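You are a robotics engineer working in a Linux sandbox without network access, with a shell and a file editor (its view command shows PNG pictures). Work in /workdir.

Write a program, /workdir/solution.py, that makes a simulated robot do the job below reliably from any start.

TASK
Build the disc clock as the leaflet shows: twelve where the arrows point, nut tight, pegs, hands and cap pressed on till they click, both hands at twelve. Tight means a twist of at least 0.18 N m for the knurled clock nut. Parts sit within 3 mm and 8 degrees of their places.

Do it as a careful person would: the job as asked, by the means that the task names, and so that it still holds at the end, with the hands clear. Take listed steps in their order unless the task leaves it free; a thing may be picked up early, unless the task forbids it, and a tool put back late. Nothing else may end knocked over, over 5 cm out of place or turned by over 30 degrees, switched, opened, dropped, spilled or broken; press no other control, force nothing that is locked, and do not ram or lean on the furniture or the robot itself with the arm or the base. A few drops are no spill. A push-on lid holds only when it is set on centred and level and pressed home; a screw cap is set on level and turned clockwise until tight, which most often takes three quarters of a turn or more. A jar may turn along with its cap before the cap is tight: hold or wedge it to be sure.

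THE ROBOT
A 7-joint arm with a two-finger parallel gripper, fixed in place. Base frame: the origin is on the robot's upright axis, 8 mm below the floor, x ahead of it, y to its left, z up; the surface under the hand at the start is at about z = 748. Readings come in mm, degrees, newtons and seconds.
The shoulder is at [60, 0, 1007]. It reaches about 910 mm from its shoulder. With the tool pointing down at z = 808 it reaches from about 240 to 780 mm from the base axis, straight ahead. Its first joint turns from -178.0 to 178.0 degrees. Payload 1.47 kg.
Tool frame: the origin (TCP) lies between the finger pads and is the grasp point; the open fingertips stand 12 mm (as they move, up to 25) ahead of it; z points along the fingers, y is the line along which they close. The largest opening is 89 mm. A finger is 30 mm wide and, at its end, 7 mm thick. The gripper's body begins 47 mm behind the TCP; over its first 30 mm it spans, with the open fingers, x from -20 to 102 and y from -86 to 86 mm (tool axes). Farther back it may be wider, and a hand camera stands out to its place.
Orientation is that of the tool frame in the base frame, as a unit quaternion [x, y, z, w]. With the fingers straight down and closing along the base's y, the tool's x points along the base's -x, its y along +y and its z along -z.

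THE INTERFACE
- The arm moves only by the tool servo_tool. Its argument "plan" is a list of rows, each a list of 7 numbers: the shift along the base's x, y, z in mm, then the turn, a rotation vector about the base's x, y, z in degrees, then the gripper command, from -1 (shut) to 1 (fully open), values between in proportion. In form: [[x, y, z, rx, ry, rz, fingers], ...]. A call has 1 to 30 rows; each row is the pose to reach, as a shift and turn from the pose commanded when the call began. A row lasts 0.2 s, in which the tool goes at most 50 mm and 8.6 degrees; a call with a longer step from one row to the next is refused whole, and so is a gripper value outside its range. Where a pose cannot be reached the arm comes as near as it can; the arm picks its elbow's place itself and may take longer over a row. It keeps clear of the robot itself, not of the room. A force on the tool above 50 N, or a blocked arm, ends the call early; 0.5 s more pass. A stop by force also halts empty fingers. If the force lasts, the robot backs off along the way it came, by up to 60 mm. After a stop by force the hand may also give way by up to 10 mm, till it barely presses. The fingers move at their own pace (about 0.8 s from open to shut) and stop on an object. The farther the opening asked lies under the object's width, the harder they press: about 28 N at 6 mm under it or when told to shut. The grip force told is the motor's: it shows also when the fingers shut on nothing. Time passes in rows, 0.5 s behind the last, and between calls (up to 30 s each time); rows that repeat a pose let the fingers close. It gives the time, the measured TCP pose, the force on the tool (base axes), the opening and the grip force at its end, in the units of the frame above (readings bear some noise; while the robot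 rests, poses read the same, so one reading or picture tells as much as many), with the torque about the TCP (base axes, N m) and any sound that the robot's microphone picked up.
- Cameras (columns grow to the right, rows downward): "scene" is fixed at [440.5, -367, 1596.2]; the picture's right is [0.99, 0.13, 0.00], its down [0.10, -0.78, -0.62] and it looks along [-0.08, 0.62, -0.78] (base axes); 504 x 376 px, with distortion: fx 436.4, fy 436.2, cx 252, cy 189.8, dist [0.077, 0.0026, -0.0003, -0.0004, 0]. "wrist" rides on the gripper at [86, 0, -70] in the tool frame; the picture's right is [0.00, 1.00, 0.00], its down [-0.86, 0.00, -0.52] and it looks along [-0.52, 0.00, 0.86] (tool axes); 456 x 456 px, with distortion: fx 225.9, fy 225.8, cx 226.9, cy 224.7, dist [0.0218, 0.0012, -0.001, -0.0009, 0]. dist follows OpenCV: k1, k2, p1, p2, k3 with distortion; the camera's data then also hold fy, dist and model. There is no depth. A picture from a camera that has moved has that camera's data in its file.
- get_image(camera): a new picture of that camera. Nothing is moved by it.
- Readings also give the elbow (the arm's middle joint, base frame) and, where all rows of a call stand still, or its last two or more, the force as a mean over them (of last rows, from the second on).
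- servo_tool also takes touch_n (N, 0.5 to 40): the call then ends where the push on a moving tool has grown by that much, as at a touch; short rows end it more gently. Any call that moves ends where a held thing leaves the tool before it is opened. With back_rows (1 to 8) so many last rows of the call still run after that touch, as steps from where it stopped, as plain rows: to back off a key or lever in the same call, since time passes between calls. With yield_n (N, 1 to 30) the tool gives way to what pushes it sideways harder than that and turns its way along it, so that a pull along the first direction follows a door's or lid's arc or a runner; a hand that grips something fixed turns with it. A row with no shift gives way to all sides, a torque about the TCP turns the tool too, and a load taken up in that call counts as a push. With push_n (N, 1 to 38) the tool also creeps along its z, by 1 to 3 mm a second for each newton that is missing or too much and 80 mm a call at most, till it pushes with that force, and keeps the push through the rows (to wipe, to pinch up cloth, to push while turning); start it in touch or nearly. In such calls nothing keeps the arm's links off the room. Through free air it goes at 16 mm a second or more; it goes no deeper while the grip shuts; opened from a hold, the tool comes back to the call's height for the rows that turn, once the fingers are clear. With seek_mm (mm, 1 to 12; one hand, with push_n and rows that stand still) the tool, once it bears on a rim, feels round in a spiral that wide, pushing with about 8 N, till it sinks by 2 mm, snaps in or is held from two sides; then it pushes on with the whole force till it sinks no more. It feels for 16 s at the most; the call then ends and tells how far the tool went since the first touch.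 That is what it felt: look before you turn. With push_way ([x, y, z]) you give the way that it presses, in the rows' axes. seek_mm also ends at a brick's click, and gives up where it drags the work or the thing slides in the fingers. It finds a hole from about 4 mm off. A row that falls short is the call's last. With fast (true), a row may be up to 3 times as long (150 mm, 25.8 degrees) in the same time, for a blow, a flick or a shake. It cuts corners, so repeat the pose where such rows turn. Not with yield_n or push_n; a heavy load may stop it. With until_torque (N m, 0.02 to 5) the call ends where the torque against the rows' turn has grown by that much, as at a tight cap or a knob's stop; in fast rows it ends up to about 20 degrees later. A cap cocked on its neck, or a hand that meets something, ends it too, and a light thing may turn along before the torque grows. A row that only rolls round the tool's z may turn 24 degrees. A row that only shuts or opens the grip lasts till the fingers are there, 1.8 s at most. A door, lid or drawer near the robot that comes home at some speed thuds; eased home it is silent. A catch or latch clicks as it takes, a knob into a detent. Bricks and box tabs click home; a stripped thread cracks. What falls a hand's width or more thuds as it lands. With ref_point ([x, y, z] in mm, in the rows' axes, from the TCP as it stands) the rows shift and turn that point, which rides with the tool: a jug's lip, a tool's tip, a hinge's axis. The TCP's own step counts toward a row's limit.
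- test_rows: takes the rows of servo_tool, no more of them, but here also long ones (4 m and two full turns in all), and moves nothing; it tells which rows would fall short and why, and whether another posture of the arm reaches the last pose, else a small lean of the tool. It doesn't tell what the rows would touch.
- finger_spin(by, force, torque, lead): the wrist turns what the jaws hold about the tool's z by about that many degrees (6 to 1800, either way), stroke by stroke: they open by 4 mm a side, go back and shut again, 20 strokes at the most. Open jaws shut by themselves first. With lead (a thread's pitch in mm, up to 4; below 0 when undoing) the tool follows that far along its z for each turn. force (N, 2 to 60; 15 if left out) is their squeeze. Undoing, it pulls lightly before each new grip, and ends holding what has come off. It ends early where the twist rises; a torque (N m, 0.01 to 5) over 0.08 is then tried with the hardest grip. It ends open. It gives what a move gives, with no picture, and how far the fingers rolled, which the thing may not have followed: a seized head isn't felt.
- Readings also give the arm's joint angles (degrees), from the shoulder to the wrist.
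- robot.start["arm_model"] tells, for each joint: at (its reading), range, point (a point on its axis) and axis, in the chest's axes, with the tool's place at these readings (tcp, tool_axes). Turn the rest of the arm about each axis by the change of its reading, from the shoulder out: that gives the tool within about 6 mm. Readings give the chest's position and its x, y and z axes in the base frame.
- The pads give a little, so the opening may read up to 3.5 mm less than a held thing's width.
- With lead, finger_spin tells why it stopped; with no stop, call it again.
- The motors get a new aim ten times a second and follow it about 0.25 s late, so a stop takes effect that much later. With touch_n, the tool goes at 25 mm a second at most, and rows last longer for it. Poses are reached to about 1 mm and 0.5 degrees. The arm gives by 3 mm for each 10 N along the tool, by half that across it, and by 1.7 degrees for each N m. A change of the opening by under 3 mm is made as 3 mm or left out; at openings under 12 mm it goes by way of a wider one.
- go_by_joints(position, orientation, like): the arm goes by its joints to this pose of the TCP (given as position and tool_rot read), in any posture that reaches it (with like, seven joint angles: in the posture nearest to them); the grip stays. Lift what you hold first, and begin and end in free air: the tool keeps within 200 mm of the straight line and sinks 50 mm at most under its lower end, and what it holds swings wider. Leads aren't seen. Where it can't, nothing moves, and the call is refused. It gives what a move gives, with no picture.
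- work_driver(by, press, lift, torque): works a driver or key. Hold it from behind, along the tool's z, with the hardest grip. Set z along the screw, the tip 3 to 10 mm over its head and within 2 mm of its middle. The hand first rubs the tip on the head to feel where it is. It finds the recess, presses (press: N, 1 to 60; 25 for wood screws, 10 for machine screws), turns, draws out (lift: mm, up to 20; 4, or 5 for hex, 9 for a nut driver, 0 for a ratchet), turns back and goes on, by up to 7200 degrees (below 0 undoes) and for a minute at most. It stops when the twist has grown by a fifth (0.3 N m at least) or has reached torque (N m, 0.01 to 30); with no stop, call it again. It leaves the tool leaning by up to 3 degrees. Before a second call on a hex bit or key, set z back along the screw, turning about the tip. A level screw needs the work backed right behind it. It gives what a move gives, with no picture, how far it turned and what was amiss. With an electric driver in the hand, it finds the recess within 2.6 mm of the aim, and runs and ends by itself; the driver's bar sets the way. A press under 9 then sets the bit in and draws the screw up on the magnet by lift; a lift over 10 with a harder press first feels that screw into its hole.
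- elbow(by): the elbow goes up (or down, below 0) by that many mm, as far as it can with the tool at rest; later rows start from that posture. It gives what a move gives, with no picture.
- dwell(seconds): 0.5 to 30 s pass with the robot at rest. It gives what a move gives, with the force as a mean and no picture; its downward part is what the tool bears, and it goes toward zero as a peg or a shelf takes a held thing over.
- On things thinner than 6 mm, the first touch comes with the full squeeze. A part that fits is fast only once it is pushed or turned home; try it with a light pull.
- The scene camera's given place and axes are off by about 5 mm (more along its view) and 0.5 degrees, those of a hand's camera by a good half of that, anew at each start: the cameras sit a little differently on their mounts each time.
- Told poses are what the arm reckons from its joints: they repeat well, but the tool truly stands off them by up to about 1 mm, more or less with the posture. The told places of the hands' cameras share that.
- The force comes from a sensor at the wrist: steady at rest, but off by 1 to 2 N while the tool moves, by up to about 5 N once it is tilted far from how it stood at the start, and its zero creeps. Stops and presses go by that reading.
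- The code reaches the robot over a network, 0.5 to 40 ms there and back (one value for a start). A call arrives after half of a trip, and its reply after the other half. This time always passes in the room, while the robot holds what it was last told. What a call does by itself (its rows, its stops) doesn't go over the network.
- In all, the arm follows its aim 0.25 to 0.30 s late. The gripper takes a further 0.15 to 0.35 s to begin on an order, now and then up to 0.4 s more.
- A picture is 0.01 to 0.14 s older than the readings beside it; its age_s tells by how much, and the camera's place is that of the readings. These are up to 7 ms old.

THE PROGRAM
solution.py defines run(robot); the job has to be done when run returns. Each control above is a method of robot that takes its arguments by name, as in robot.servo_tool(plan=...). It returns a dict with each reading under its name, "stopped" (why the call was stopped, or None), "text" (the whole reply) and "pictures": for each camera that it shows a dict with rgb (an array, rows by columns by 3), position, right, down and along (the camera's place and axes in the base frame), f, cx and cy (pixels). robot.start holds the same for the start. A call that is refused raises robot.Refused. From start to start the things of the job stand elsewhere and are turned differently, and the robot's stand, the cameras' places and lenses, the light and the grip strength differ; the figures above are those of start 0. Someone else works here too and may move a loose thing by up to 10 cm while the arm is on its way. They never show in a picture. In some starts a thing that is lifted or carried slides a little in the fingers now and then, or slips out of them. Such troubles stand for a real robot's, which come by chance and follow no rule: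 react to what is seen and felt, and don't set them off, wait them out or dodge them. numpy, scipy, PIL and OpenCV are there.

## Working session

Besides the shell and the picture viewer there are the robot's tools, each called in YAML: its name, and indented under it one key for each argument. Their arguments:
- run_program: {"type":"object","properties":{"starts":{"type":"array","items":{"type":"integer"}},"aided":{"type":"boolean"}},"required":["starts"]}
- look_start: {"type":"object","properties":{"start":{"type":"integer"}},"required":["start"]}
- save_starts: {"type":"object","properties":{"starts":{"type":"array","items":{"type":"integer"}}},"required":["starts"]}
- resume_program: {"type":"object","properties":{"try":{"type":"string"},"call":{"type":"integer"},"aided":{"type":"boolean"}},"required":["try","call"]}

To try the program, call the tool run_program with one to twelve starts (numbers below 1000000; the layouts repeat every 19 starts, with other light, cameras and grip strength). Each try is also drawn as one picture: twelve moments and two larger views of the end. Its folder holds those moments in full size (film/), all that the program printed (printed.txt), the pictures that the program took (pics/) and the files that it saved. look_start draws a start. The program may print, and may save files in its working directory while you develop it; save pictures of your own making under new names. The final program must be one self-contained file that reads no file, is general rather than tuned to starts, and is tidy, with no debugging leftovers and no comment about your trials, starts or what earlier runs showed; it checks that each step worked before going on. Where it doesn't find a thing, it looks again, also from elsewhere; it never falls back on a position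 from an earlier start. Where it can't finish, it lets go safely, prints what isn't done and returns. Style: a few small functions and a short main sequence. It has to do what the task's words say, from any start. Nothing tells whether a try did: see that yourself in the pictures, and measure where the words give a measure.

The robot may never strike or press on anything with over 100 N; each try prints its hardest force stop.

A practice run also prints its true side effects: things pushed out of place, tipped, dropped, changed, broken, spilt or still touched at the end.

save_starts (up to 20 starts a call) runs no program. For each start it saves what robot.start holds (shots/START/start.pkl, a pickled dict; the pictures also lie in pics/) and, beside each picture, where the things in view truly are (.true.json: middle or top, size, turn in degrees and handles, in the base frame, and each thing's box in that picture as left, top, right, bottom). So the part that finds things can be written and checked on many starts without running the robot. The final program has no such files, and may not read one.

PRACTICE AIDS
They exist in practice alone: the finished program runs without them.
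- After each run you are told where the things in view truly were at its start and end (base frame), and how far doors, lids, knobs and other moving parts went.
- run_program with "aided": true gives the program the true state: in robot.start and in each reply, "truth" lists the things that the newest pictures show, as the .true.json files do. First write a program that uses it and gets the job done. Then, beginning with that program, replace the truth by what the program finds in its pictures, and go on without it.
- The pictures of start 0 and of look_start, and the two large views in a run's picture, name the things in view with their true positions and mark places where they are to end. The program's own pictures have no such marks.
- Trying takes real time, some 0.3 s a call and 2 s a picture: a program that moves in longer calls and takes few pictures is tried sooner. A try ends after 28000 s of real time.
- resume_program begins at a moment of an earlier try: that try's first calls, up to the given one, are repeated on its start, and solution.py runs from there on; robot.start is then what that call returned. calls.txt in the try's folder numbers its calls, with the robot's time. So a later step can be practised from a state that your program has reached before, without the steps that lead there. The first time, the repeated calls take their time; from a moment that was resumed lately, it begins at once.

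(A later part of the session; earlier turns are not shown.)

```bash
cd /workdir && cat src/40_arm.py src/50_bench.py
```

```text
# ---------------------------------------------------------------- the arm

WIDEST = 89
AIM_STEPS = np.array([1, 1, 1, 0.5, 0.5, 0.5])      # the arm takes its aim in such steps


def tip_of(opening):
    """How far the fingertips stand ahead of the TCP."""
    return np.sqrt(55 ** 2 - (opening / 2 - 9) ** 2) - 30


def pointing(yaw, lean=0):
    """Fingers down, the camera on the side given by yaw; lean swings the fingers toward that side."""
    return turned(z=yaw) @ turned(y=-lean) @ turned(x=180)


class Arm:
    def __init__(self, robot):
        self.robot, self.reading, self.opening, self.clicks = robot, robot.start, WIDEST, 0
        self.model = {key: np.array(value) for key, value in robot.start["arm_model"].items()}
        points = np.vstack([self.model["point"], self.model["tcp"]]) + robot.start["chest position"]
        self.shoulder, self.links = points[0], np.diff(points, axis=0)

    @property
    def pose(self):
        return pose(self.reading["position"], Rotation.from_quat(self.reading["tool_rot"]).as_rotvec(degrees=True))

    @property
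    def joints(self):
        return np.array(self.reading["joint angles"])

    def chain(self, joints):
        """The joints' places and axes, and the tool's pose."""
        turn, points, axes = np.eye(3), [self.shoulder], []
        for axis, link, angle in zip(self.model["axis"], self.links, np.radians(joints - self.model["at"])):
            axes.append(turn @ axis)
            turn = turn @ cv2.Rodrigues(axis * angle)[0]
            points.append(points[-1] + turn @ link)
        tool = pose(points.pop())
        tool[:3, :3] = turn @ self.model["tool_axes"].T
        return np.array(points), np.array(axes), tool

    def solve(self, target, joints):
        """A posture near the given one, and with the same third joint, that reaches the target; or None."""
        low, high = (self.model["range"] + [15, -15]).T
        errors = []
        while len(errors) < 6 or errors[-1] < 0.9 * errors[-3]:
            points, axes, tool = self.chain(joints)
            error = np.r_[(target - tool)[:3, 3] / 300, cv2.Rodrigues(target[:3, :3] @ tool[:3, :3].T)[0][:, 0]]
            errors.append(norm(error))
            if errors[-1] < 0.002:
                return joints
            slopes = np.vstack([np.cross(axes, tool[:3, 3] - points).T / 300, axes.T]) * (np.arange(7) != 2)
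            step = np.degrees(slopes.T @ np.linalg.solve(slopes @ slopes.T + 0.001 * np.eye(6), error))
            joints = np.clip(joints + step / max(1, abs(step).max() / 30), np.minimum(low, joints), np.maximum(high, joints))
        return None

    def posture(self, target):
        """A handy posture that reaches the target, or None. A level hand needs the wrist, or the elbow too, turned out."""
        outward = self.outward(apply(target, -250 * UP))
        across = np.sin(np.radians(bearing(target[:, 2]) - outward)) * norm(target[:2, 2])
        for elbow in (0, 30, 50)[:3 if abs(across) > 0.5 else 1]:
            elbow *= np.sign(across)
            guess = np.array([outward - elbow, 35, elbow, 115, 80 * across, 50 + 40 * abs(across), 0])
            rest = inv(self.chain(guess)[2]) @ target
            guess[6] = np.clip(bearing([rest[0, 0] + rest[1, 1], rest[1, 0] - rest[0, 1]]), -150, 150)
            joints = self.solve(target, guess)
            if joints is not None and abs(joints[4]) < 115:
                return joints
        return None

    def outward(self, point):
        return bearing(point - self.shoulder)

    def call(self, control, **arguments):
        self.reading = getattr(self.robot, control)(**arguments)
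        self.clicks += "heard: snap" in self.reading["text"]
        return self.reading["stopped"]

    def move(self, *targets, opening=None, step=40, rest=0, **options):
        """Goes straight through the targets, the jaws along to the opening (or one for each); tells why it stopped."""
        start = self.pose
        path = [(start, self.opening)]
        for target, width in zip(targets, np.broadcast_to(self.opening if opening is None else opening, len(targets))):
            origin, before = path[-1]
            way = step_between(origin, target)
            count = int(max(norm(way[:3]) / step, norm(way[3:]) / 7)) + 1
            path += [(pose(way[:3] * share) @ spun(origin, *way[3:] * share), before + (width - before) * share)
                     for share in np.arange(1, count + 1) / count]
        plan = np.array([[*step_between(start, target), 2 * width / WIDEST - 1] for target, width in path[1:] + path[-1:] * rest])
        plan[:, :6] = np.round(plan[:, :6] / AIM_STEPS) * AIM_STEPS
        self.opening, stopped = path[-1][1], None
        while len(plan) and not stopped:
            stopped = self.call("servo_tool", plan=plan[:30].tolist(), **options)
            plan = plan[30:] - np.r_[plan[:30][-1, :6], 0]
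        return stopped

    def jump(self, target, joints):
        return self.call("go_by_joints", position=target[:3, 3].tolist(), like=joints.tolist(),
                         orientation=Rotation.from_matrix(target[:3, :3]).as_quat().tolist())

    def grip(self, opening):
        self.move(self.pose, opening=opening, rest=2)
        return self.reading["width"]

    def push(self, *forces):
        """Presses straight down with each force in turn till something clicks, then eases off."""
        clicks = self.clicks
        for force in (*forces, 1):
            if self.clicks == clicks or force == 1:
                self.move(self.pose, rest=6, push_n=force, push_way=[0, 0, -1], yield_n=1)


@lru_cache(maxsize=None)
def gripper(inner, outer, margin):
    """Points on the gripper, a margin off its sides, while the jaws go between two openings."""
    tip, near, far, points = tip_of(inner), inner / 2, outer / 2, []
    for back, front, inside, outside, low, high, pitch in (
            (-15, 15, near, far + 7, tip - 12, tip, 2), (-15, 15, near, far + 13, tip - 39, tip - 12, 3.5),
            (-16, 16, near, far + 32, tip - 55, tip - 39, 6), (-16, 16, 0, min(far + 50, 88), -80, tip - 55, 8),
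            (-24, 24, 0, 52, -77, -47, 8), (-38, 38, 0, 52, -150, -77, 12), (-57, -33, 0, 18, -122, -81, 8),
            (25, 107, 0, 15, -102, -60, 8), (-44, 44, 0, 56, -380, -150, 20)):
        least, most = np.array([[back - margin, inside, low], [front + margin, outside + margin, high]])
        box = lattice(*[np.linspace(start, end, int((end - start) / pitch) + 2) for start, end in zip(least, most)])
        skin = box[((box == least) | (box == most)).any(1)]
        points += [skin, skin * [1, -1, 1]]
    return np.vstack(points)


def viewpoint(point, attitude, distance, slant):
    """The tool pose from which the camera sees the point so far off, at that slant to the fingers."""
    sight = distance * np.array([-np.sin(np.radians(slant)), 0, np.cos(np.radians(slant))])
    return placed(attitude, point) @ pose(-sight - [86, 0, -70])


class Bench:
    """The arm, and what is known of the things round it."""

    def __init__(self, robot):
        self.arm, self.camera = Arm(robot), Camera(np.eye(4), np.array([0.13, 0.25]))
        self.jig = pose(self.arm.shoulder + [340, 50, -260])    # the middle of the reach, until the jig is found
        self.fixtures, self.loose, self.built = [], [], []
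        self.face = self.held = None                            # a held part's pose is in the tool frame

    def relief(self, without=()):
        things = [self.face, *self.fixtures, *self.loose, *self.built]
        return Relief([thing for thing in things if thing and thing not in without], self.jig[:3, 3])

    def reaches(self, tool):
        return self.arm.posture(tool) is not None

    def travel(self, target, opening=None):
        """Goes to a pose by the lowest way that passes over everything."""
        arm, relief, posture = self.arm, self.relief(), self.arm.posture(target)
        if posture is None:
            raise Trouble("a pose is out of reach")
        body = gripper(*sorted(round(width) for width in (arm.reading["width"], opening or arm.reading["width"])), 10)
        if self.held:
            body = np.vstack([body, apply(self.held.pose, self.held.shape.points)])
        ends = [[(lift, arm.solve(shifted(z=lift) @ end, joints)) for lift in (0, 25, 50, 80, 120, 170)]
                for end, joints in ((arm.pose, arm.joints), (target, posture))]
        for (rise, first), (fall, last) in sorted(product(*ends), key=lambda pair: pair[0][0] + pair[1][0]):
            if first is not None and last is not None and all(
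                    relief.gap(apply(arm.chain(joints)[2], body)) > 10 for joints in np.linspace(first, last, 40)):
                break
        else:
            raise Trouble("there is no free way")
        if rise:
            self.expect_free(arm.move(shifted(z=rise) @ arm.pose, step=20))
        if opening is not None and opening != arm.opening:
            arm.grip(opening)
        self.expect_free(arm.jump(shifted(z=fall) @ target, last))
        if fall:
            self.expect_free(arm.move(target, step=20, rest=2))

    def expect_free(self, stopped):
        if self.held and (self.arm.reading["width"] < 1.5 or "left the tool" in (stopped or "")):
            name, self.held = self.held.shape.name, None
            raise Trouble(f"the {name} slipped out")
        if stopped and "left the tool" not in stopped:
            raise Trouble(stopped)

    def look(self):
        """A picture from where the hand is, with the fingers blanked out."""
        half, tip = self.arm.reading["width"] / 2, tip_of(self.arm.reading["width"])
        finger = np.vstack([lattice([-16, 16], [half, half + 7], tip), lattice([-16, 16], [half, half + 45], -45)])
        hidden = [finger, finger * [1, -1, 1], lattice([-20, 24], [-60, 60], [-47, -70])]
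        picture = self.arm.robot.get_image(camera="wrist")["pictures"]["wrist"]
        return View(self.camera, picture, [apply(self.arm.pose, piece) for piece in hidden])

    def look_from(self, tools):
        views = []
        for tool in tools:
            self.travel(tool, WIDEST)
            views.append(self.look())
        return views

    def vantage(self, relief, point, side, sights):
        """The first free pose in reach that shows the point from that side of the arm, or None."""
        outward = self.arm.outward(point)
        for (distance, slant), lean in product(sights, (0, 12, 24)):
            tool = viewpoint(point, pointing(outward, lean) @ turned(z=-side), distance, slant)
            if (relief.gap(apply(tool, gripper(WIDEST, WIDEST, 10))) > 13
                    and relief.in_sight(point, apply(tool, [86, 0, -70])) and self.reaches(tool)):
                return tool
        return None

    def look_round(self, point, sights=((160, 42), (190, 38), (230, 30))):
        """Close pictures of a point from three sides."""
        relief = self.relief()
        point = np.r_[point[:2], np.clip(relief.under(point), point[2], point[2] + 12)]
        tools = {side: self.vantage(relief, point, side, sights) for side in range(-140, 141, 20)}
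        sides = [side for side, tool in tools.items() if tool is not None]
        if len(sides) < 3:
            raise Trouble("a place cannot be seen")
        trio = max(combinations(sides, 3), key=lambda trio: min(np.diff([*trio, trio[0] + 360]).min(), 100)
                   - sum(abs(side) / 100 + tools[side][2, 3] / 5 for side in trio))
        return self.look_from([tools[side] for side in trio[::-1 if self.arm.joints[6] < 0 else 1]])

    def take_stock(self, views, centre, half):
        """Replaces what was known of the loose parts round a place by what the pictures show."""
        found = find_parts(views, self.relief(self.loose), centre, half, self.built)
        found = [part for part in found if part.match > 0.5]
        self.loose = found + [part for part in self.loose if apart(part.middle, centre) > half - 5
                              and all(apart(part.middle, other.middle) > 8 for other in found)]

    def scan(self, wide=False):
        """Looks over the table for loose parts."""
        relief = self.relief()
        spots = lattice([-150, -20, 110], range(-440, 300, 145), 0) if wide else lattice([-110, 70], [0, -190, -380], 0)
        spots = [np.r_[spot[:2], relief.under(spot)] for spot in apply(self.jig, spots)]
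        tools = [self.vantage(relief, spot, 0, [(230, 15), (260, 25)]) for spot in spots]
        self.take_stock(self.look_from([tool for tool in tools if tool is not None]), np.mean(spots, 0), 520 if wide else 380)

    def examine(self, part):
        """Takes a close look at a loose part and its neighbours; gives the part as it is now."""
        self.take_stock(self.look_round(apply(part.pose, part.shape.middle + [part.shape.length / 4, 0, 0])), part.middle, 45)
        found = [other for other in self.loose if other.shape is part.shape and apart(other.middle, part.middle) < 22]
        if not found:
            raise Trouble(f"the {part.shape.name} is not where it was")
        return min(found, key=lambda other: apart(other.middle, part.middle))


# ---------------------------------------------------------------- finding the kit

def find_face(bench, views):
    """Finds the face, and from its ring of holes the camera's true seat and the colour of the wood."""
    guesses = [best_fit(DIAL, [pose(middle, (0, 0, yaw)) for yaw in (0, 10, 20)], [view], [20, 20, 30, 0, 0, 10], (8, 6, 4, 3, 2))
               for middle, sides, _, view in wooden_things(views, bench.jig[:3, 3] + 20 * UP) if abs(sides - 205).max() < 30]
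    face, match = max(guesses, key=lambda guess: guess[1], default=(None, 0))
    if match < 0.3:
        raise Trouble("the face is not in sight")
    middle, outward = apply(face, FACE.height * UP), bench.arm.outward(face[:3, 3])
    close = bench.look_from(filter(bench.reaches, [
        viewpoint(middle, pointing(outward + side, lean), 215, 20)
        for side, lean in ((-120, 0), (-40, 0), (40, 0), (120, 0), (90, 30), (0, -15), (0, 40))]))
    face, match = fit(DIAL, face, close + views, [20, 20, 30, 0, 0, 10], (12, 10, 8, 5, 3, 2, 2), calibrate=True)
    if match < 0.6:
        raise Trouble("the pictures of the face do not agree")
    patch = apply(face, lattice(range(-60, 61, 3), range(-60, 61, 3), FACE.height))
    bench.camera.wood = np.median([np.median(sample(view.chroma, view.pixels(patch)), 0) for view in close], 0)
    for view in views:
        view.maps.clear()
    return toward_twelve(face, close)


def find_fixtures(bench, views, table):
    """Finds jig, peg board and tray, and turns the jig's frame the way its arrows point."""
    things = list(wooden_things(views, np.r_[bench.jig[:2, 3], table + 12]))
    for shape in (JIG, PEG_BOARD, TRAY):
        guesses = [pose([*middle[:2], table], (0, 0, yaw)) for middle, sides, yaw, _ in things
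                   if abs(sides - np.ptp(shape.corners, axis=0)[:2]).max() < 28]
        where, match = best_fit(shape, guesses, views, [20, 20, 0, 0, 0, 10], (8, 5, 3, 2))
        if match < 0.3:
            raise Trouble(f"the {shape.name} is not in sight")
        bench.fixtures.append(Part(shape, where))
    jig, board, tray = bench.fixtures
    bench.jig = jig.pose
    bench.fixtures.append(Part(MOVEMENT, jig.pose))
    close = bench.look_from([viewpoint(apply(part.pose, 30 * UP), pointing(bench.arm.outward(part.middle) + side, lean), 200, 22)
                             for part, side, lean in ((jig, -80, 0), (jig, 80, 0), (board, 0, 12), (tray, 0, 24))])
    for part in (jig, board, tray):
        part.pose, _ = fit(part.shape, part.pose, close, [5, 5, 2, 0, 0, 3])
    arrows, match = best_fit(ARROWS, [jig.pose @ turned(z=yaw) for yaw in (0, 90, 180, 270)], close[:2], [3, 3, 3, 0, 0, 2], (5, 3, 2, 2))
    if match < 0.4:
        raise Trouble("the arrows cannot be made out")
    bench.jig = placed(arrows, [*jig.pose[:2, 3], table])
    posts = tray.pose @ turned(z=180 * (tray.pose[:, 0] @ arrows[:, 0] < 0))
    bench.fixtures += [Part(POSTS, posts), Part(KEEP_OUT, bench.jig), Part(RAILS, bench.face.pose @ shifted(z=-RAILS.height))]


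def survey(bench, attempt):
    bench.fixtures, bench.face, bench.camera.mount = [], None, np.eye(4)
    views = bench.look_from([pose(bench.arm.shoulder, (0, 0, yaw + 12 * attempt * (-1) ** attempt)) @ shifted(360, 0, 125)
                             @ pointing(0, 25) for yaw in (-25, 15, 55)])
    bench.face = Part(FACE, find_face(bench, views))
    find_fixtures(bench, views, bench.face.pose[2, 3] - RAILS.height)
    bench.scan()
```

```bash
cd /workdir && cat src/60_grasp.py src/70_steps.py
```

```text
# ---------------------------------------------------------------- taking and setting down

HOVER = 32
OVERTURNED = 110    # a part tilted further than this cannot be stood up in one move


@dataclass
class Grasp:
    tool: np.ndarray
    width: int
    opening: int
    score: float


def best_grasp(part, relief, yaw, lean, exact):
    """The best grip with the tool turned that way. An exact one leaves the part's foot free."""
    shape, tool = part.shape, placed(pointing(yaw, lean), part.middle)
    across = apply(inv(tool) @ part.pose, shape.corners)[:, 1]
    width = round(np.ptp(across))
    tip, span = tip_of(width), 0 if exact else shape.length
    tool = tool @ shifted(0, (across.max() + across.min()) / 2, -tip)
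    sides, rises = np.arange(-15 - span, 15.1 + span, 1.5), np.arange(-7, 14, 0.5)
    shifts = apply(turned(z=yaw), lattice(sides, 0, rises)).reshape(len(sides), -1, 3)
    line = np.linspace([0, 0, 2], [span, 0, 2], 20) if span else np.outer(np.linspace(*shape.band, 12), UP)
    line = apply(inv(tool), apply(part.pose, line) - shifts[:, :, None])
    hold = np.clip(np.minimum(15 - abs(line[..., 0]), tip - line[..., 2]) / 4, 0, 1).mean(2) * (3 if span else 1)
    if exact:
        pads = apply(inv(part.pose), apply(tool, lattice([-15, 15], 0, tip)) + shifts[:, :, None])
        hold *= pads[..., 2].min(2) > shape.band[0] + 0.9
    elif tilt_of(part.pose) > OVERTURNED:
        hold *= sides[:, None] > 8
    options = []
    for slack, margin, merit in ((12, 4, 0.45), (8, 2.5, 0.3), (5, 1.2, 0)):
        body = apply(tool, gripper(width if exact else width // 3, width + slack, margin))
        gaps = np.array([[relief.gap(body + shift)] for shift in shifts[:, 0]]) + rises - rises[0]
        scores = np.where((gaps > 0.9) & (hold > 0.3), hold + merit - abs(sides[:, None]) / 150 - abs(lean) / 60, -np.inf)
        options.append(Grasp(pose(shifts.reshape(-1, 3)[scores.argmax()]) @ tool, width, width + slack, scores.max()))
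    return max(options, key=lambda grasp: grasp.score)


def grasps(bench, part, exact, leans):
    """The free grips on a part that the arm reaches, the best first."""
    relief, found, tilted = bench.relief([part]), [], np.sin(np.radians(tilt_of(part.pose)))
    heading = bearing(part.pose[:, 0 if part.shape.length else 2])
    any_way = not part.shape.length and not (exact and tilted > 0.02)
    for turn, lean in product(range(0, 360, 15 if any_way else 180), {sign * lean for lean in leans for sign in (1, -1)}):
        grasp = best_grasp(part, relief, heading + turn, lean, exact)
        grasp.score -= 0.5 * tilted * abs(np.sin(np.radians(2 * turn)))
        grasp.score -= abs(wrapped(heading + turn - bench.arm.outward(part.middle))) / 2000
        found.append(grasp)
    return (grasp for grasp in sorted(found, key=lambda grasp: -grasp.score)
            if grasp.score > -np.inf and bench.reaches(shifted(z=HOVER + 8) @ grasp.tool))


def way_down(bench, relief, part, grasp, places, any_yaw=True, drop=0):
    """The first of the places, turned as suits the arm, where the gripped part can be let go, or None."""
    def awkwardness(place):
        tool = place @ grip
        front = place[:, 0] if part.shape.length else place[:, 2] if 5 < tilt_of(place) < 175 else tool[:, 0]
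        return (abs(apart(apply(tool, -300 * UP), bench.arm.shoulder) - 420) / 200
                - front @ turned(z=bench.arm.outward(tool[:3, 3]))[:, 0])

    grip, body = inv(part.pose) @ grasp.tool, gripper(grasp.width, grasp.width + 7, 1.5)
    for place in places:
        for option in sorted((spun(place, 0, 0, yaw) for yaw in range(0, 360 if any_yaw else 1, 10)), key=awkwardness):
            gap = relief.gap(apply(option @ grip, body))
            option = shifted(z=np.clip(1 - gap, 0, drop)) @ option
            if gap > -drop and all(bench.reaches(shifted(z=lift) @ option @ grip) for lift in (0, 60)):
                return option
    return None


def pick(bench, part, grasp):
    arm = bench.arm
    bench.travel(shifted(z=HOVER) @ grasp.tool, WIDEST)
    seen, match = fit(part.shape, part.pose, [bench.look()], [3, 3, 0, 0, 0, 5], visible=bench.relief([part]).in_sight)
    if match < 0.3 or apart(apply(seen, part.shape.middle), part.middle) > 2.5:
        raise Trouble(f"the {part.shape.name} has moved")
    arm.grip(grasp.opening)
    if arm.move(grasp.tool, step=4, rest=1, touch_n=5) and arm.pose[2, 3] > grasp.tool[2, 3] + 2:
        raise Trouble(f"the fingers met something beside the {part.shape.name}")
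    if arm.grip(0) < 2:
        arm.grip(grasp.opening)
        raise Trouble(f"the fingers missed the {part.shape.name}")
    held = inv(arm.pose) @ part.pose
    held[1, 3] = (inv(grasp.tool) @ part.pose)[1, 3]
    bench.held = Part(part.shape, held)
    bench.loose.remove(part)


def let_go(bench):
    """Opens the fingers a little; gives the part as it then stands."""
    part = Part(bench.held.shape, bench.arm.pose @ bench.held.pose)
    bench.arm.grip(min(round(bench.arm.reading["width"]) + 8, WIDEST))
    bench.held = None
    bench.loose.append(part)
    return part


def set_down(bench, place):
    tool = place @ inv(bench.held.pose)
    bench.travel(shifted(z=12) @ tool)
    bench.arm.move(shifted(z=-3) @ tool, step=1, touch_n=3)
    bench.expect_free(None)
    return let_go(bench)


def free_spots(bench, part, reserved=()):
    """Places on the table with room all round, those near the part first."""
    relief = Relief([*reserved, bench.face, *bench.fixtures, *bench.loose], bench.jig[:3, 3])
    spots = apply(bench.jig, lattice(range(-110, 111, 10), range(-430, 250, 10), 0))
    relief.heights = cv2.distanceTransform(np.uint8(relief.heights < relief.table + 1), cv2.DIST_L2, 5)
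    merit = (np.minimum(relief.under(spots), 50 + part.shape.length) - apart(spots, part.middle) / 50
             - np.maximum(apart(spots, bench.arm.shoulder) - 580, 0) / 3)
    return spots[np.argsort(-merit)[:24:4]]


def standing_places(bench):
    """Places on the face and on its red pegs, which are high enough for the hand to lie level beside them."""
    relief, sides = bench.relief(), sorted(range(0, 360, 15), key=lambda side: abs(wrapped(side - FREE_SIDE)))
    places = [bench.face.pose @ turned(z=side) @ shifted(62, 0, FACE.height) for side in sides[:14]]
    return ([place for place in places if relief.gap(apply(place, circle(12, 1))) > 0]
            + [part.pose @ shifted(z=RED_PEG.height) for part in bench.built[::-1] if part.shape is RED_PEG])


def ways_to_stand(bench, part):
    places = standing_places(bench)
    return ((grasp, places, 0) for grasp in grasps(bench, part, True, (0, 4, 8, 15, 25)))


def ways_to_park(bench, part, spots, turn):
    """Grips and places that bring a part to free table, turned toward upright by so many degrees."""
    for grasp in grasps(bench, part, False, (0, 10, 20)):
        hinge = np.cross(part.pose[:3, 2], UP) + 0.01 * grasp.tool[:3, 1]
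        resting = Part(part.shape, spun(part.pose, *hinge / norm(hinge) * turn))
        yield grasp, [pose(spot - resting.lowest) @ resting.pose for spot in spots], 9


def rearrange(bench, part, reserved=()):
    """Stands a peg or the cap up if one move does that; else brings the part to where there is room."""
    relief, tilt, spots = bench.relief([part]), tilt_of(part.pose), free_spots(bench, part, reserved)
    if reserved or tilt < 1:
        better = []
    elif part.shape.length or part.shape.radius > 10:
        better = ways_to_park(bench, part, spots, min(tilt, 30))
    elif tilt > OVERTURNED:
        better = ways_to_park(bench, part, spots, tilt - 100)
    else:
        better = ways_to_stand(bench, part)
    for grasp, places, drop in chain(better, ways_to_park(bench, part, spots, 0)):
        place = way_down(bench, relief, part, grasp, places, drop=drop)
        if place is not None:
            pick(bench, part, grasp)
            return set_down(bench, place)
    raise Trouble(f"the {part.shape.name} cannot be taken where it lies")


# ---------------------------------------------------------------- the face

FREE_SIDE = 130     # from twelve, anticlockwise: where the hand has room to lie level


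def scoop(face, tilt, depth, opening, lift):
    """The tool pose with the lower finger so deep under the face's rim, and the rim raised by lift."""
    return (face @ turned(z=FREE_SIDE) @ shifted(FACE.radius, 0, lift) @ turned(y=-90 - tilt)
            @ shifted(opening / 2, 0, depth - tip_of(opening)) @ turned(z=-90))


def measure_face(bench):
    views = bench.look_round(apply(bench.face.pose, FACE.height * UP + [0, 12, 0]), [(200, 25), (240, 25)])
    face, match = fit(DIAL, bench.face.pose, views, [10, 10, 8, 3, 3, 5], (12, 8, 5, 3, 2, 2))
    if match < 0.5:
        raise Trouble("the face is not where it was")
    bench.face.pose = toward_twelve(face, views)
    return bench.face.pose


def clear_the_way(bench):
    """Moves the parts aside that the face would cover or the level hand would touch."""
    lane = apply(turned(z=FREE_SIDE) @ shifted(200), block(220, 100, 1))
    reserved = [Part(Shape("room for the face", "wood", [circle(126, 5), lane + 5 * UP]), placed(frame, [*frame[:2, 3], bench.jig[2, 3]]))
                for frame in (bench.jig, bench.face.pose)]
    room = Relief(reserved, bench.jig[:3, 3])
    for _ in range(12):
        in_the_way = [part for part in bench.loose if room.under(part.middle) > room.table + 1]
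        if not in_the_way:
            return
        rearrange(bench, bench.examine(in_the_way[0]), reserved)


def lift_face(bench):
    """Slides a finger under the face's rim, levels the hand and shuts it; gives the face's pose in the hand."""
    arm, face = bench.arm, bench.face.pose
    outward = (face @ turned(z=FREE_SIDE))[:3, 0]
    bench.travel(pose(45 * outward) @ scoop(face, 31, 23, 34, -1.5), 34)
    bench.expect_free(arm.move(scoop(face, 31, 23, 34, -1.5), step=8, rest=2))
    arm.move(scoop(face, 30, 23, 34, 4), pose(-3 * outward) @ scoop(face, 10, 23, 20, 29), opening=[34, 20], step=4, rest=2)
    if abs(arm.grip(0) - FACE.height) > 4:
        raise Trouble("the fingers missed the face")
    arm.move(scoop(face, 0, 23, 15, 70), step=10, rest=2)
    return inv(scoop(face, 0, 23, 15, 0)) @ face


def lower_face(bench, held, seat):
    """Brings the face over the spindle, lets it tip onto the jig and draws the finger out from under it."""
    arm = bench.arm
    for height in (64, 58):
        seen, match = fit(FACE, arm.pose @ held, [bench.look()], [8, 8, 1, 1, 1, 0], (12, 8, 5, 3, 2))
        held = inv(arm.pose) @ seen
        arm.move(shifted(z=height) @ seat @ inv(held), step=20, rest=3)
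    arm.move(shifted(z=22) @ seat @ inv(held), step=2, rest=2, touch_n=4)
    lift, depth = (inv(seat) @ arm.pose @ held)[2, 3], FACE.radius - norm(apply(inv(held), 25 * UP)[:2])
    if lift > 35:
        raise Trouble("the face does not go over the spindle")
    arm.move(scoop(seat, 3, depth, 20, lift), opening=20, rest=3)
    arm.move(scoop(seat, 13, depth, 26, 13), opening=26, step=2, rest=1)
    away = pose(50 * (seat @ turned(z=FREE_SIDE))[:3, 0]) @ arm.pose
    while arm.move(away, step=4) and "left the tool" in arm.reading["stopped"]:
        pass
    bench.face.pose = seat


def mount_face(bench, attempt):
    seat = bench.jig @ shifted(z=JIG.height)
    clear_the_way(bench)
    measure_face(bench)
    lower_face(bench, lift_face(bench), seat)
    error = abs(step_between(seat, measure_face(bench)))
    if (error > [4, 4, 2.5, 1.5, 1.5, 6]).any():
        raise Trouble("the face does not sit on the movement")


# ---------------------------------------------------------------- the small parts

SEARCH = sorted(product(range(-2, 3), repeat=2), key=norm)[:21]


@dataclass
class Step:
    shape: Shape
    height: float       # of the seated part's foot over the face
    entry: float        # how far over its seat the part first meets the hole or the spindle
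    started: float      # how near to its seat it has to be before it is let go
    force: float        # with which it is pushed there
    hour: int = 0       # of a peg


def seat_of(bench, step):
    if step.hour:
        return bench.face.pose @ turned(z=-30 * step.hour) @ shifted(83, 0, FACE.height + step.height)
    axis = next((part for part in bench.built if part.shape is NUT), bench.face).middle
    return placed(bench.jig, [*axis[:2], bench.face.pose[2, 3] + FACE.height + step.height])


def measure_spindle(bench):
    """The movement has some play in its jig, so its axis is found anew: by the nut once that is on."""
    nut = next((part for part in bench.built if part.shape is NUT), None)
    if nut:
        nut.pose, _ = fit(NUT, nut.pose, bench.look_round(nut.middle + 25 * UP), [3, 3, 1, 0, 0, 0], visible=bench.relief([nut]).in_sight)


def choose(bench, shape, seat):
    """The loose part of that kind to take next: one on the face, then those that lie, then the nearest."""
    for wide in (False, True, None):
        parts = [part for part in bench.loose if part.shape is shape]
        if parts:
            return min(parts, key=lambda part: (apart(part.middle, bench.face.middle) > FACE.radius,
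                                                tilt_of(part.pose) < 15, apart(part.middle, seat[:3, 3])))
        if wide is not None:
            bench.scan(wide)
    raise Trouble(f"no {shape.name} is to be seen")


def insert(bench, step, seat):
    """Starts the held part on its way into the hole or down the spindle, and lets it go."""
    arm, held = bench.arm, bench.held
    bench.travel(shifted(z=step.entry + 20) @ seat @ inv(held.pose))
    view = bench.look()
    if step.hour:
        hole, match = fit(HOLE, shifted(z=step.entry) @ seat, [view], [3, 3, 0, 0, 0, 0], (8, 5, 3, 2))
        seat = shifted(z=-step.entry) @ hole
    seen, match = fit(held.shape, arm.pose @ held.pose, [view], [2, 0.1, 0.1, 0, 0, 2], (8, 5, 3, 2), axes=arm.pose)
    clicks, height = arm.clicks, step.entry + 4
    for x, y in SEARCH:
        aim = shifted(x, y) @ seat @ inv(held.pose)
        bench.expect_free(arm.move(shifted(z=height) @ aim, step=6, rest=1))
        arm.move(shifted(z=step.started - 1) @ aim, step=1.5, rest=1, touch_n=3)
        arm.push(step.force)
        bench.expect_free(None)
        height = (arm.pose @ held.pose)[2, 3] - seat[2, 3]
        if height < step.started or arm.clicks > clicks:
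            return let_go(bench)
        height += 4
        arm.move(shifted(z=4) @ arm.pose)
    raise Trouble(f"the {held.shape.name} does not go on")


def tighten(bench, nut, seat):
    arm = bench.arm
    tool = placed(pointing(arm.outward(nut.middle)), [*nut.middle[:2], seat[2, 3] + tip_of(26) + 3.5])
    for _ in range(5):
        bench.travel(shifted(z=8) @ tool, 36)
        arm.move(tool, step=4)
        arm.call("finger_spin", by=900, force=15, torque=0.25, lead=0.75)
        if "torque asked" in arm.reading["text"]:
            return
    raise Trouble("the nut does not get tight")


def press(bench, part, seat):
    """Presses a part home with the fingertips, which stand astride the spindle where that sticks out."""
    arm, clicks = bench.arm, bench.arm.clicks
    opening = 7 if part.shape.length else 0
    top = apply(part.pose, part.shape.height * UP)
    tool = placed(pointing(bearing(arm.pose[:, 0])), top + tip_of(opening) * UP)
    bench.travel(shifted(z=6) @ tool, opening)
    arm.move(shifted(z=-3) @ tool, step=2, touch_n=3)
    arm.push(16, 23, 30, 38)
    if arm.clicks == clicks:
        raise Trouble(f"the {part.shape.name} did not click")


def mount(bench, attempt, step):
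    seat, clicks = seat_of(bench, step), bench.arm.clicks
    if not step.hour:
        measure_spindle(bench)
        seat = seat_of(bench, step)
    part = bench.examine(choose(bench, step.shape, seat))
    for _ in range(5):
        if apart(part.pose[:3, 3], seat[:3, 3]) < 2.5 and part.pose[2, 3] < seat[2, 3] + step.started + 1:
            break
        relief, place = bench.relief([part]), None
        if tilt_of(part.pose) < 15:
            part.pose = pose(part.middle - part.shape.middle, (0, 0, bearing(part.pose[:, 0])))
            for grasp in grasps(bench, part, True, (0, 6, 12)):
                place = way_down(bench, relief, part, grasp, [shifted(z=1) @ seat], not step.shape.length)
                if place is not None:
                    break
        if place is None:
            part = bench.examine(rearrange(bench, part))
        else:
            pick(bench, part, grasp)
            part = insert(bench, step, shifted(z=-1) @ place)
            break
    else:
        raise Trouble(f"the {step.shape.name} cannot be set upright")
    if step.shape is NUT:
        tighten(bench, part, seat)
    elif step.shape is not DISC and bench.arm.clicks == clicks:
        press(bench, part, seat)
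    bench.loose.remove(part)
    bench.built.append(Part(step.shape, seat))
    if step.shape in (DISC, NUT):
        measure_face(bench)


STEPS = ([Step(DISC, 0, 35, 2, 4), Step(NUT, 6, 29, 6, 3)]
         + [Step(RED_PEG, -6, 6, 4.4, 11, hour) for hour in (12, 3, 6, 9)]
         + [Step(BROWN_PEG, -6, 6, 4.4, 11, hour) for hour in (1, 2, 11, 4, 10, 5, 7, 8)]
         + [Step(HOUR_HAND, 15, 20, 5.5, 10), Step(MINUTE_HAND, 22.5, 12.5, 7, 10), Step(CAP, 30, 5, 3, 10)])


def persist(action, bench, *arguments, tries=6):
    for attempt in range(tries):
        try:
            return action(bench, attempt, *arguments)
        except Trouble:
            if bench.held:
                part = Part(bench.held.shape, bench.arm.pose @ bench.held.pose)
                set_down(bench, pose(free_spots(bench, part)[0] - part.lowest) @ part.pose)
            if attempt == tries - 1:
                raise


def build(bench):
    persist(survey, bench, tries=3)
    persist(mount_face, bench, tries=2)
    for step in STEPS:
        persist(mount, bench, step)
    bench.look_round(bench.face.middle + 45 * UP, [(200, 25), (240, 25)])


def run(robot):
    bench = Bench(robot)
    try:
        build(bench)
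    except Trouble as trouble:
        print("Not done:", trouble)
```

```bash
cd /workdir && cat mk.py dev/hook.py dev/spy.py L ed.py; ls; ls runs | tail -20; nproc; free -g
```

```text
import sys,glob,base64
# mk.py final | mk.py [state.pk] [stop=N] [skip=a,b]
s=''.join(open(f).read() for f in sorted(glob.glob('src/*.py')))
A=sys.argv[1:]; O=dict(a.split('=') for a in A if '=' in a); F=[a for a in A if a.endswith('.pk')]
if 'final' not in A:
    s+=open('dev/spy.py').read()+f"STOP={O.get('stop',999)}\nSKIP=[{O.get('skip','')}]\n"
    s+=f'STATE=pickle.loads(base64.b64decode({base64.b64encode(open(F[0],"rb").read())!r}))\n' if F else 'STATE=None\n'
    s+=open('dev/hook.py').read()+''.join(open(a).read() for a in A if a.endswith('.py'))
open('solution.py','w').write(s); compile(s,'solution.py','exec')
import functools
_B=[None]; R=None
def _K(): return inv(_B[0].jig@turned(z=-90)@shifted(-255))
def pd(p): return f'{p.shape.name} {apply(_K(),p.middle)} t{tilt_of(p.pose):.0f} y{bearing((_K()@p.pose)[:,0 if tilt_of(p.pose)<5 or p.shape.length else 2]):.0f} m{p.match:.2f}'
def tru(p):
    if not R.truth: return ''
    c=apply(p.pose,(p.shape.corners.min(0)+p.shape.corners.max(0))/2); T=[t for t in R.truth if p.shape.name in t['name']]
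    if not T: return '<->'
    t=min(T,key=lambda t:norm(t['centre']-c)); return f"<true{_K()[:3,:3]@(t['centre']-c)} t{t['tilt']}>"
def hook(owner,name,after=None,before=None):
    d=globals() if owner is None else None; f=d[name] if d else getattr(owner,name)
    @functools.wraps(f)
    def g(*a,**k):
        if before: before(*a,**k)
        r=f(*a,**k)
        if after: after(r,*a,**k)
        return r
    if d: d[name]=g
    else: setattr(owner,name,g)
SH={s.name:s for s in list(globals().values()) if isinstance(s,Shape)}
def _save(action,b,*a,**k):
    f=lambda L:[(p.shape.name,p.pose) for p in L if p]
    log(f'=== {action.__name__} {[(s.shape.name,s.hour) for s in a if isinstance(s,Step)]} call {R.n} cpu {time.process_time():.0f} real {time.time()-T0:.0f}')
    pickle.dump(dict(n=R.n,k=_N[0],mount=b.camera.mount,wood=b.camera.wood,jig=b.jig,fixtures=f(b.fixtures),loose=f(b.loose),built=f(b.built),face=f([b.face]),opening=b.arm.opening,model=R.start['arm_model']),open(f'state_{R.n:04d}.pk','wb'))
_N=[0]; _persist=persist
def persist(action,b,*a,**k):
    _N[0]+=1
    if STATE and _N[0]<STATE['k']: return
    if _N[0]>STOP or _N[0] in SKIP: return
    _save(action,b,*a); return _persist(action,b,*a,**k)
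def _init(r,b,robot):
    _B[0]=b
    if STATE:
        S=STATE; f=lambda L:[Part(SH[n],p) for n,p in L]
        b.camera.mount,b.camera.wood,b.jig,b.arm.opening=S['mount'],S['wood'],S['jig'],S['opening']
        b.fixtures,b.loose,b.built,b.face=f(S['fixtures']),f(S['loose']),f(S['built']),f(S['face'])[0]; R.K=_K()
hook(Bench,'__init__',_init)
hook(Trouble,'__init__',lambda r,e,m:log('!!! TROUBLE',m,'call',R.n))
hook(None,'find_fixtures',lambda *a:setattr(R,'K',_K()))
hook(Bench,'scan',lambda r,b,*a:log('scan',len(b.loose),'; '.join(pd(p) for p in b.loose if len(b.loose)+len(b.built)!=17)))
hook(Bench,'examine',lambda r,b,p:log('examined',pd(r),tru(r),'im',R.n))
hook(None,'pick',lambda r,b,p,g:log(f'picked sc{g.score:.2f} o{g.opening-g.width} lean{180-tilt_of(g.tool):.0f} w{b.arm.reading["width"]} at',apply(b.held.pose,p.shape.middle),tru(Part(p.shape,b.arm.pose@b.held.pose))))
hook(None,'let_go',lambda r,b:log('let go',pd(r),tru(r)))
hook(None,'measure_face',lambda r,b:log('face',pd(b.face),tru(b.face)))
def _push(r,arm,*f):
    b=_B[0]; p=Part(b.held.shape,arm.pose@b.held.pose) if b.held else None
    log(' push',f,'clicks',arm.clicks,*((apply(_K(),p.pose[:3,3]),tru(p)) if p else (apply(_K(),arm.pose[:3,3]),R.near(R.last))))
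hook(Arm,'push',_push)
def _fit(r,shape,where,*a,**k):
    who=sys._getframe(2).f_code.co_name
    if who not in('refined','best_fit','<listcomp>','find_fixtures'):
        d=step_between(where,r[0]); log(f' fit {who} {shape.name} {_K()[:3,:3]@d[:3]} {d[3:] if norm(d[3:])>.5 else ""} m{r[1]:.2f}')
hook(None,'fit',_fit)
_run=run
def run(robot):
    global R,T0
    T0=time.time(); R=Spy(robot)
    if STATE: R.start=dict(R.start,arm_model=STATE['model']); R.n=STATE['n']
    try: _run(R)
    except Exception: log(traceback.format_exc()); raise
    log(f'END call {R.n} cpu {time.process_time():.0f} real {time.time()-T0:.0f}')
import sys, pickle, time, base64, traceback
np.set_printoptions(suppress=True,linewidth=200,precision=1)
LOG=open('log.txt','w')
def log(*a): print(*a,file=LOG,flush=True)
class Spy:
    SKIP=('time','position','tool_rot','wrist_','width','gripper_force','joint','elbow','chest','truth','mean force')
    def __init__(s,robot): s.r=robot; s.start=robot.start; s.Refused=robot.Refused; s.n=0; s.K=np.eye(4); s.last=robot.start; s.truth=None
    def __getattr__(s,name):
        def f(**kw):
            s.n+=1
            a={k:(len(v) if k=='plan' else np.round(v,1).tolist() if k in('push_way','like') else v) for k,v in kw.items() if k not in('position','orientation')}
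            try: r=getattr(s.r,name)(**kw)
            except s.Refused as e: log(f'#{s.n}',name,a,'REFUSED',e); raise
            s.truth=r.get('truth')
            if name=='get_image':
                r['reading']={k:v for k,v in s.last.items() if k not in('pictures','truth')}; pickle.dump(r,open(f'im_{s.n:04d}.pkl','wb')); log(f'#{s.n} image')
            elif 'position' in r:
                s.last=r
                log(f'#{s.n}',name[:5],a or '',f"t{r['time']:.0f}",apply(s.K,r['position']),'F',s.K[:3,:3]@r['wrist_force'],'w',r['width'],'q',np.round(r['joint angles']).astype(int)[[2,4,6]],s.near(r),' | '.join(l for l in r['text'].split('\n') if not l.startswith(s.SKIP)))
            else: log(f'#{s.n}',name,r['text'])
            return r
        return f
    def near(s,r):
        if not r.get('truth'): return ''
        T=pose(r['position'],Rotation.from_quat(r['tool_rot']).as_rotvec(degrees=True)); tip=apply(T,[0,0,22])
        t=min(r['truth'],key=lambda t:norm(t['centre']-tip)-(15 if 'hand' in t['name'] else 0))
        if norm(t['centre']-tip)>70: return ''
        return f"<{t['name'][6:11]} {apply(s.K,t['centre'])} in{apply(inv(T),t['centre'])} tilt {t['tilt']}/{180-tilt_of(T):.0f}>"
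#!/bin/bash
for d in $(ls -d runs/$1*); do echo "##### $d"; grep -v '^#' $d/log.txt | cut -c1-${2:-220}; tail -4 $d/printed.txt; done
import glob
def rep(a,b,n=1):
    hits=[f for f in sorted(glob.glob('src/*.py')) if a in open(f).read()]
    assert len(hits)==1 and open(hits[0]).read().count(a)==n,(a,hits)
    s=open(hits[0]).read(); open(hits[0],'w').write(s.replace(a,b))
def between(a,b,new):
    hits=[f for f in sorted(glob.glob('src/*.py')) if a in open(f).read()]; assert len(hits)==1,(a,hits)
    s=open(hits[0]).read(); i=s.index(a); j=s.index(b,i+1) if b else len(s); open(hits[0],'w').write(s[:i]+new+s[j:])
L
TF
cal0.pkl
cal0.py
cal1.py
data
dev
ed.py
kit.py
log.txt
mk.py
mont.py
pics
runs
shots
solution.py
src
start0
t1.py
t2.py
t3.py
t_close.py
t_common.py
t_find.py
t_list.py
t_plan.py
t_survey.py
tab.py
v
vt.py
007_start17
007_start18
007_start19
008_start1
009_start1
009_start3
010_start3
011_start3
012_start3
013_start3
014_start3
015_start3
016_start3
017_start3
018_start3
019_start3
020_start3
021_start3
022_start1
022_start5
2
               total        used        free      shared  buff/cache   available
Mem:               3           0           3           0           0           3
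Swap:              0           0           0
```

```bash
cd /workdir && cat t_common.py t_plan.py; ls runs/022_start1 | head -50; ls runs/022_start5
```

```text
import glob,pickle,time,sys
for f in sorted(glob.glob('src/*.py')): exec(compile(open(f).read(),f,'exec'))
np.set_printoptions(suppress=True,linewidth=200,precision=2)
CAL=pickle.load(open('cal0.pkl','rb'))
def replies(s,pat=''): return [pickle.load(open(f,'rb')) for f in sorted(glob.glob(f'data/{s}/*{pat}.pkl'))]
TC=np.eye(4); TC[:3,:3]=np.array([[0,1,0],[-.8559,0,-.5171],[-.5171,0,.8559]]).T; TC[:3,3]=[86,-.6,-70.1]
def mkview(cam,p,w=89):
    v=View(cam,p); T=v.told@inv(TC); tip=np.sqrt(55**2-(w/2-9)**2)-30
    return View(cam,p,[apply(T,np.vstack([lattice([-16,16],[s*w/2,s*(w/2+7)],tip),lattice([-16,16],[s*w/2,s*(w/2+45)],-45)])) for s in (-1,1)]+[apply(T,lattice([-20,24],[-60,60],[-47,-70]))])
def views(cam,s,pat=''): return [mkview(cam,r['pictures']['wrist']) for r in replies(s,pat)]
def kitframe(s): x=CAL[s]; return pose(x[:3]-[0,0,40],(0,0,x[3]))
def truth(s):
    T={}
    for r in replies(s):
        for t in r['truth']: T[(t['name'],tuple(t['centre']))]=t
    return list(T.values())
def draw(view,items,centre=None,half=40,sc=3,colour=None):
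    im=view.lens['rgb'][:,:,::-1] if colour is None else np.dstack([(view.likeness(colour)*127+128).astype('u1')]*3)
    im=cv2.resize(im,None,fx=sc,fy=sc,interpolation=cv2.INTER_CUBIC)
    for sh,T in items:
        for u in view.pixels(outline(sh,T,view)[0]): cv2.circle(im,tuple(int(round(a)) for a in (u+.5)*sc-.5),0 if sc<3 else 1,(255,255,0),-1)
    if centre is None: return im
    u=np.clip(view.pixels(centre),0,455)*sc; return cv2.getRectSubPix(im,(int(2*half*sc),)*2,(int(u[0]),int(u[1])))
def sheet(ims,cols,f='v/a.png'):
    ims=ims+[0*ims[0]]*(-len(ims)%cols); cv2.imwrite(f,np.vstack([np.hstack(ims[i:i+cols]) for i in range(0,len(ims),cols)]))
def rview(cam,run,n):
    r=pickle.load(open(glob.glob(f'runs/{run:03d}*/im_{n:04d}.pkl')[0] if isinstance(run,int) else f'runs/{run}/im_{n:04d}.pkl','rb')); v=mkview(cam,r['pictures']['wrist'],r['reading']['width']); v.r=r; return v
NM={'small brown peg':BROWN_PEG,'large red peg':RED_PEG}
def shape_of(t): return NM.get(t['name']) or [s for s in [*SMALL_PARTS,FACE] if s.name in t['name']][0]
def world(s):
    mount,wood,face,res=pickle.load(open(f'data/sv{s}.pk','rb')); cam=Camera(mount,wood)
    if res['tray'][:3,0]@res['jig'][:3,0]<0: res['tray']=res['tray']@turned(z=180)
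    fx=[Part(JIG,res['jig']),Part(MOVEMENT,res['jig']),Part(PEG_BOARD,res['peg board']),Part(TRAY,res['tray']),Part(POSTS,res['tray']),Part(KEEP_OUT,res['jig'])]
    return cam,face,fx,Relief(fx,res['jig'][:3,3])
def describe(s,part,m):
    K=inv(kitframe(s)); c=apply(part.pose,(part.shape.corners.min(0)+part.shape.corners.max(0))/2)
    T=[t for t in truth(s) if norm(t['centre']-c)<15]
    o=f'{part.shape.name} {np.round(apply(K,c)).astype(int)} t{tilt_of(part.pose):.0f} m{m:.2f}'
    return o,(T[0] if T else None),c
exec(open('t_common.py').read())
class Fake: pass
class Done(Exception): pass
def pick(bench,part,grasp): global G; G=grasp
def set_down(bench,place): raise Done(place)
def gd(part,g):
    h=inv(g.tool)@part.pose; m=apply(h,part.shape.middle); return f'[sc{g.score:.2f} o{g.opening-g.width} lean{180-tilt_of(g.tool):.0f} x{m[0]:.0f} d{tip_of(g.width)-m[2]:.1f}]'
for s in map(int,sys.argv[1:]):
    r=Fake(); r.start=pickle.load(open(f'shots/{s}/start.pkl','rb')); b=Bench(r); K=inv(kitframe(s))
    cam,face,fx,rel=world(s); b.camera=cam; b.jig=fx[0].pose; b.fixtures=fx+[Part(RAILS,face@shifted(z=-25))]; b.face=Part(FACE,face)
    b.take_stock(views(cam,s,'zone'),fx[2].pose[:3,3],330); print('==',s,len(b.loose))
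    b.face=Part(FACE,b.jig@shifted(z=30.7)); t00=time.time()
    for step in STEPS:
        t0=time.time(); seat=seat_of(b,step); part=choose(b,step.shape,seat); relief=b.relief([part]); place=None
        o=f'{part.shape.name} {apply(K,part.middle).round().astype(int)} t{tilt_of(part.pose):.0f} '
        sides=[sd for sd in range(-140,141,20) if b.vantage(b.relief(),np.r_[part.middle[:2],b.relief().under(part.middle)],sd,((160,42),(190,38),(230,30))) is not None]
        if tilt_of(part.pose)<15:
            part.pose = pose(part.middle - part.shape.middle, (0, 0, bearing(part.pose[:, 0])))
            for g in grasps(b,part,True,(0,6,12)):
                place=way_down(b,relief,part,g,[shifted(z=1)@seat],not step.shape.length)
                if place is not None: break
        if place is None:
            try: rearrange(b,part)
            except Done as d:
                p=d.args[0]; T=p@inv(part.pose)@G.tool
                print('  ',o,gd(part,G),'->',(K@p)[:3,3].round().astype(int),f't{tilt_of(p):.0f}',b.arm.posture(T).round().astype(int)[3:],f'{time.time()-t0:.0f}s',len(sides))
            except Trouble as e: print('  ',o,'TROUBLE',e)
        elif g.score<.75 or len(sides)<9: print('  ',o,gd(part,g),'direct',len(sides))
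        b.loose.remove(part); b.built.append(Part(step.shape,seat))
    print(f'{time.time()-t00:.0f}s')
calls.txt
film
film.png
im_0002.pkl
im_0004.pkl
im_0006.pkl
im_0008.pkl
im_0010.pkl
im_0012.pkl
im_0014.pkl
im_0016.pkl
im_0018.pkl
im_0020.pkl
im_0022.pkl
im_0024.pkl
im_0026.pkl
im_0028.pkl
im_0030.pkl
im_0032.pkl
im_0034.pkl
im_0036.pkl
im_0038.pkl
im_0042.pkl
im_0044.pkl
im_0046.pkl
im_0055.pkl
im_0057.pkl
im_0067.pkl
im_0069.pkl
im_0071.pkl
im_0073.pkl
im_0076.pkl
im_0080.pkl
im_0084.pkl
im_0090.pkl
im_0104.pkl
im_0106.pkl
im_0108.pkl
im_0110.pkl
im_0112.pkl
im_0116.pkl
im_0118.pkl
im_0120.pkl
im_0122.pkl
im_0124.pkl
im_0126.pkl
im_0128.pkl
im_0131.pkl
im_0135.pkl
im_0138.pkl
calls.txt
film
film.png
im_0002.pkl
im_0004.pkl
im_0006.pkl
im_0008.pkl
im_0010.pkl
im_0012.pkl
im_0014.pkl
im_0016.pkl
im_0018.pkl
im_0020.pkl
im_0022.pkl
im_0024.pkl
im_0026.pkl
im_0028.pkl
im_0030.pkl
im_0032.pkl
im_0034.pkl
im_0036.pkl
im_0038.pkl
im_0040.pkl
log.txt
pics
printed.txt
solution.py
state_0000.pk
state_0040.pk
```

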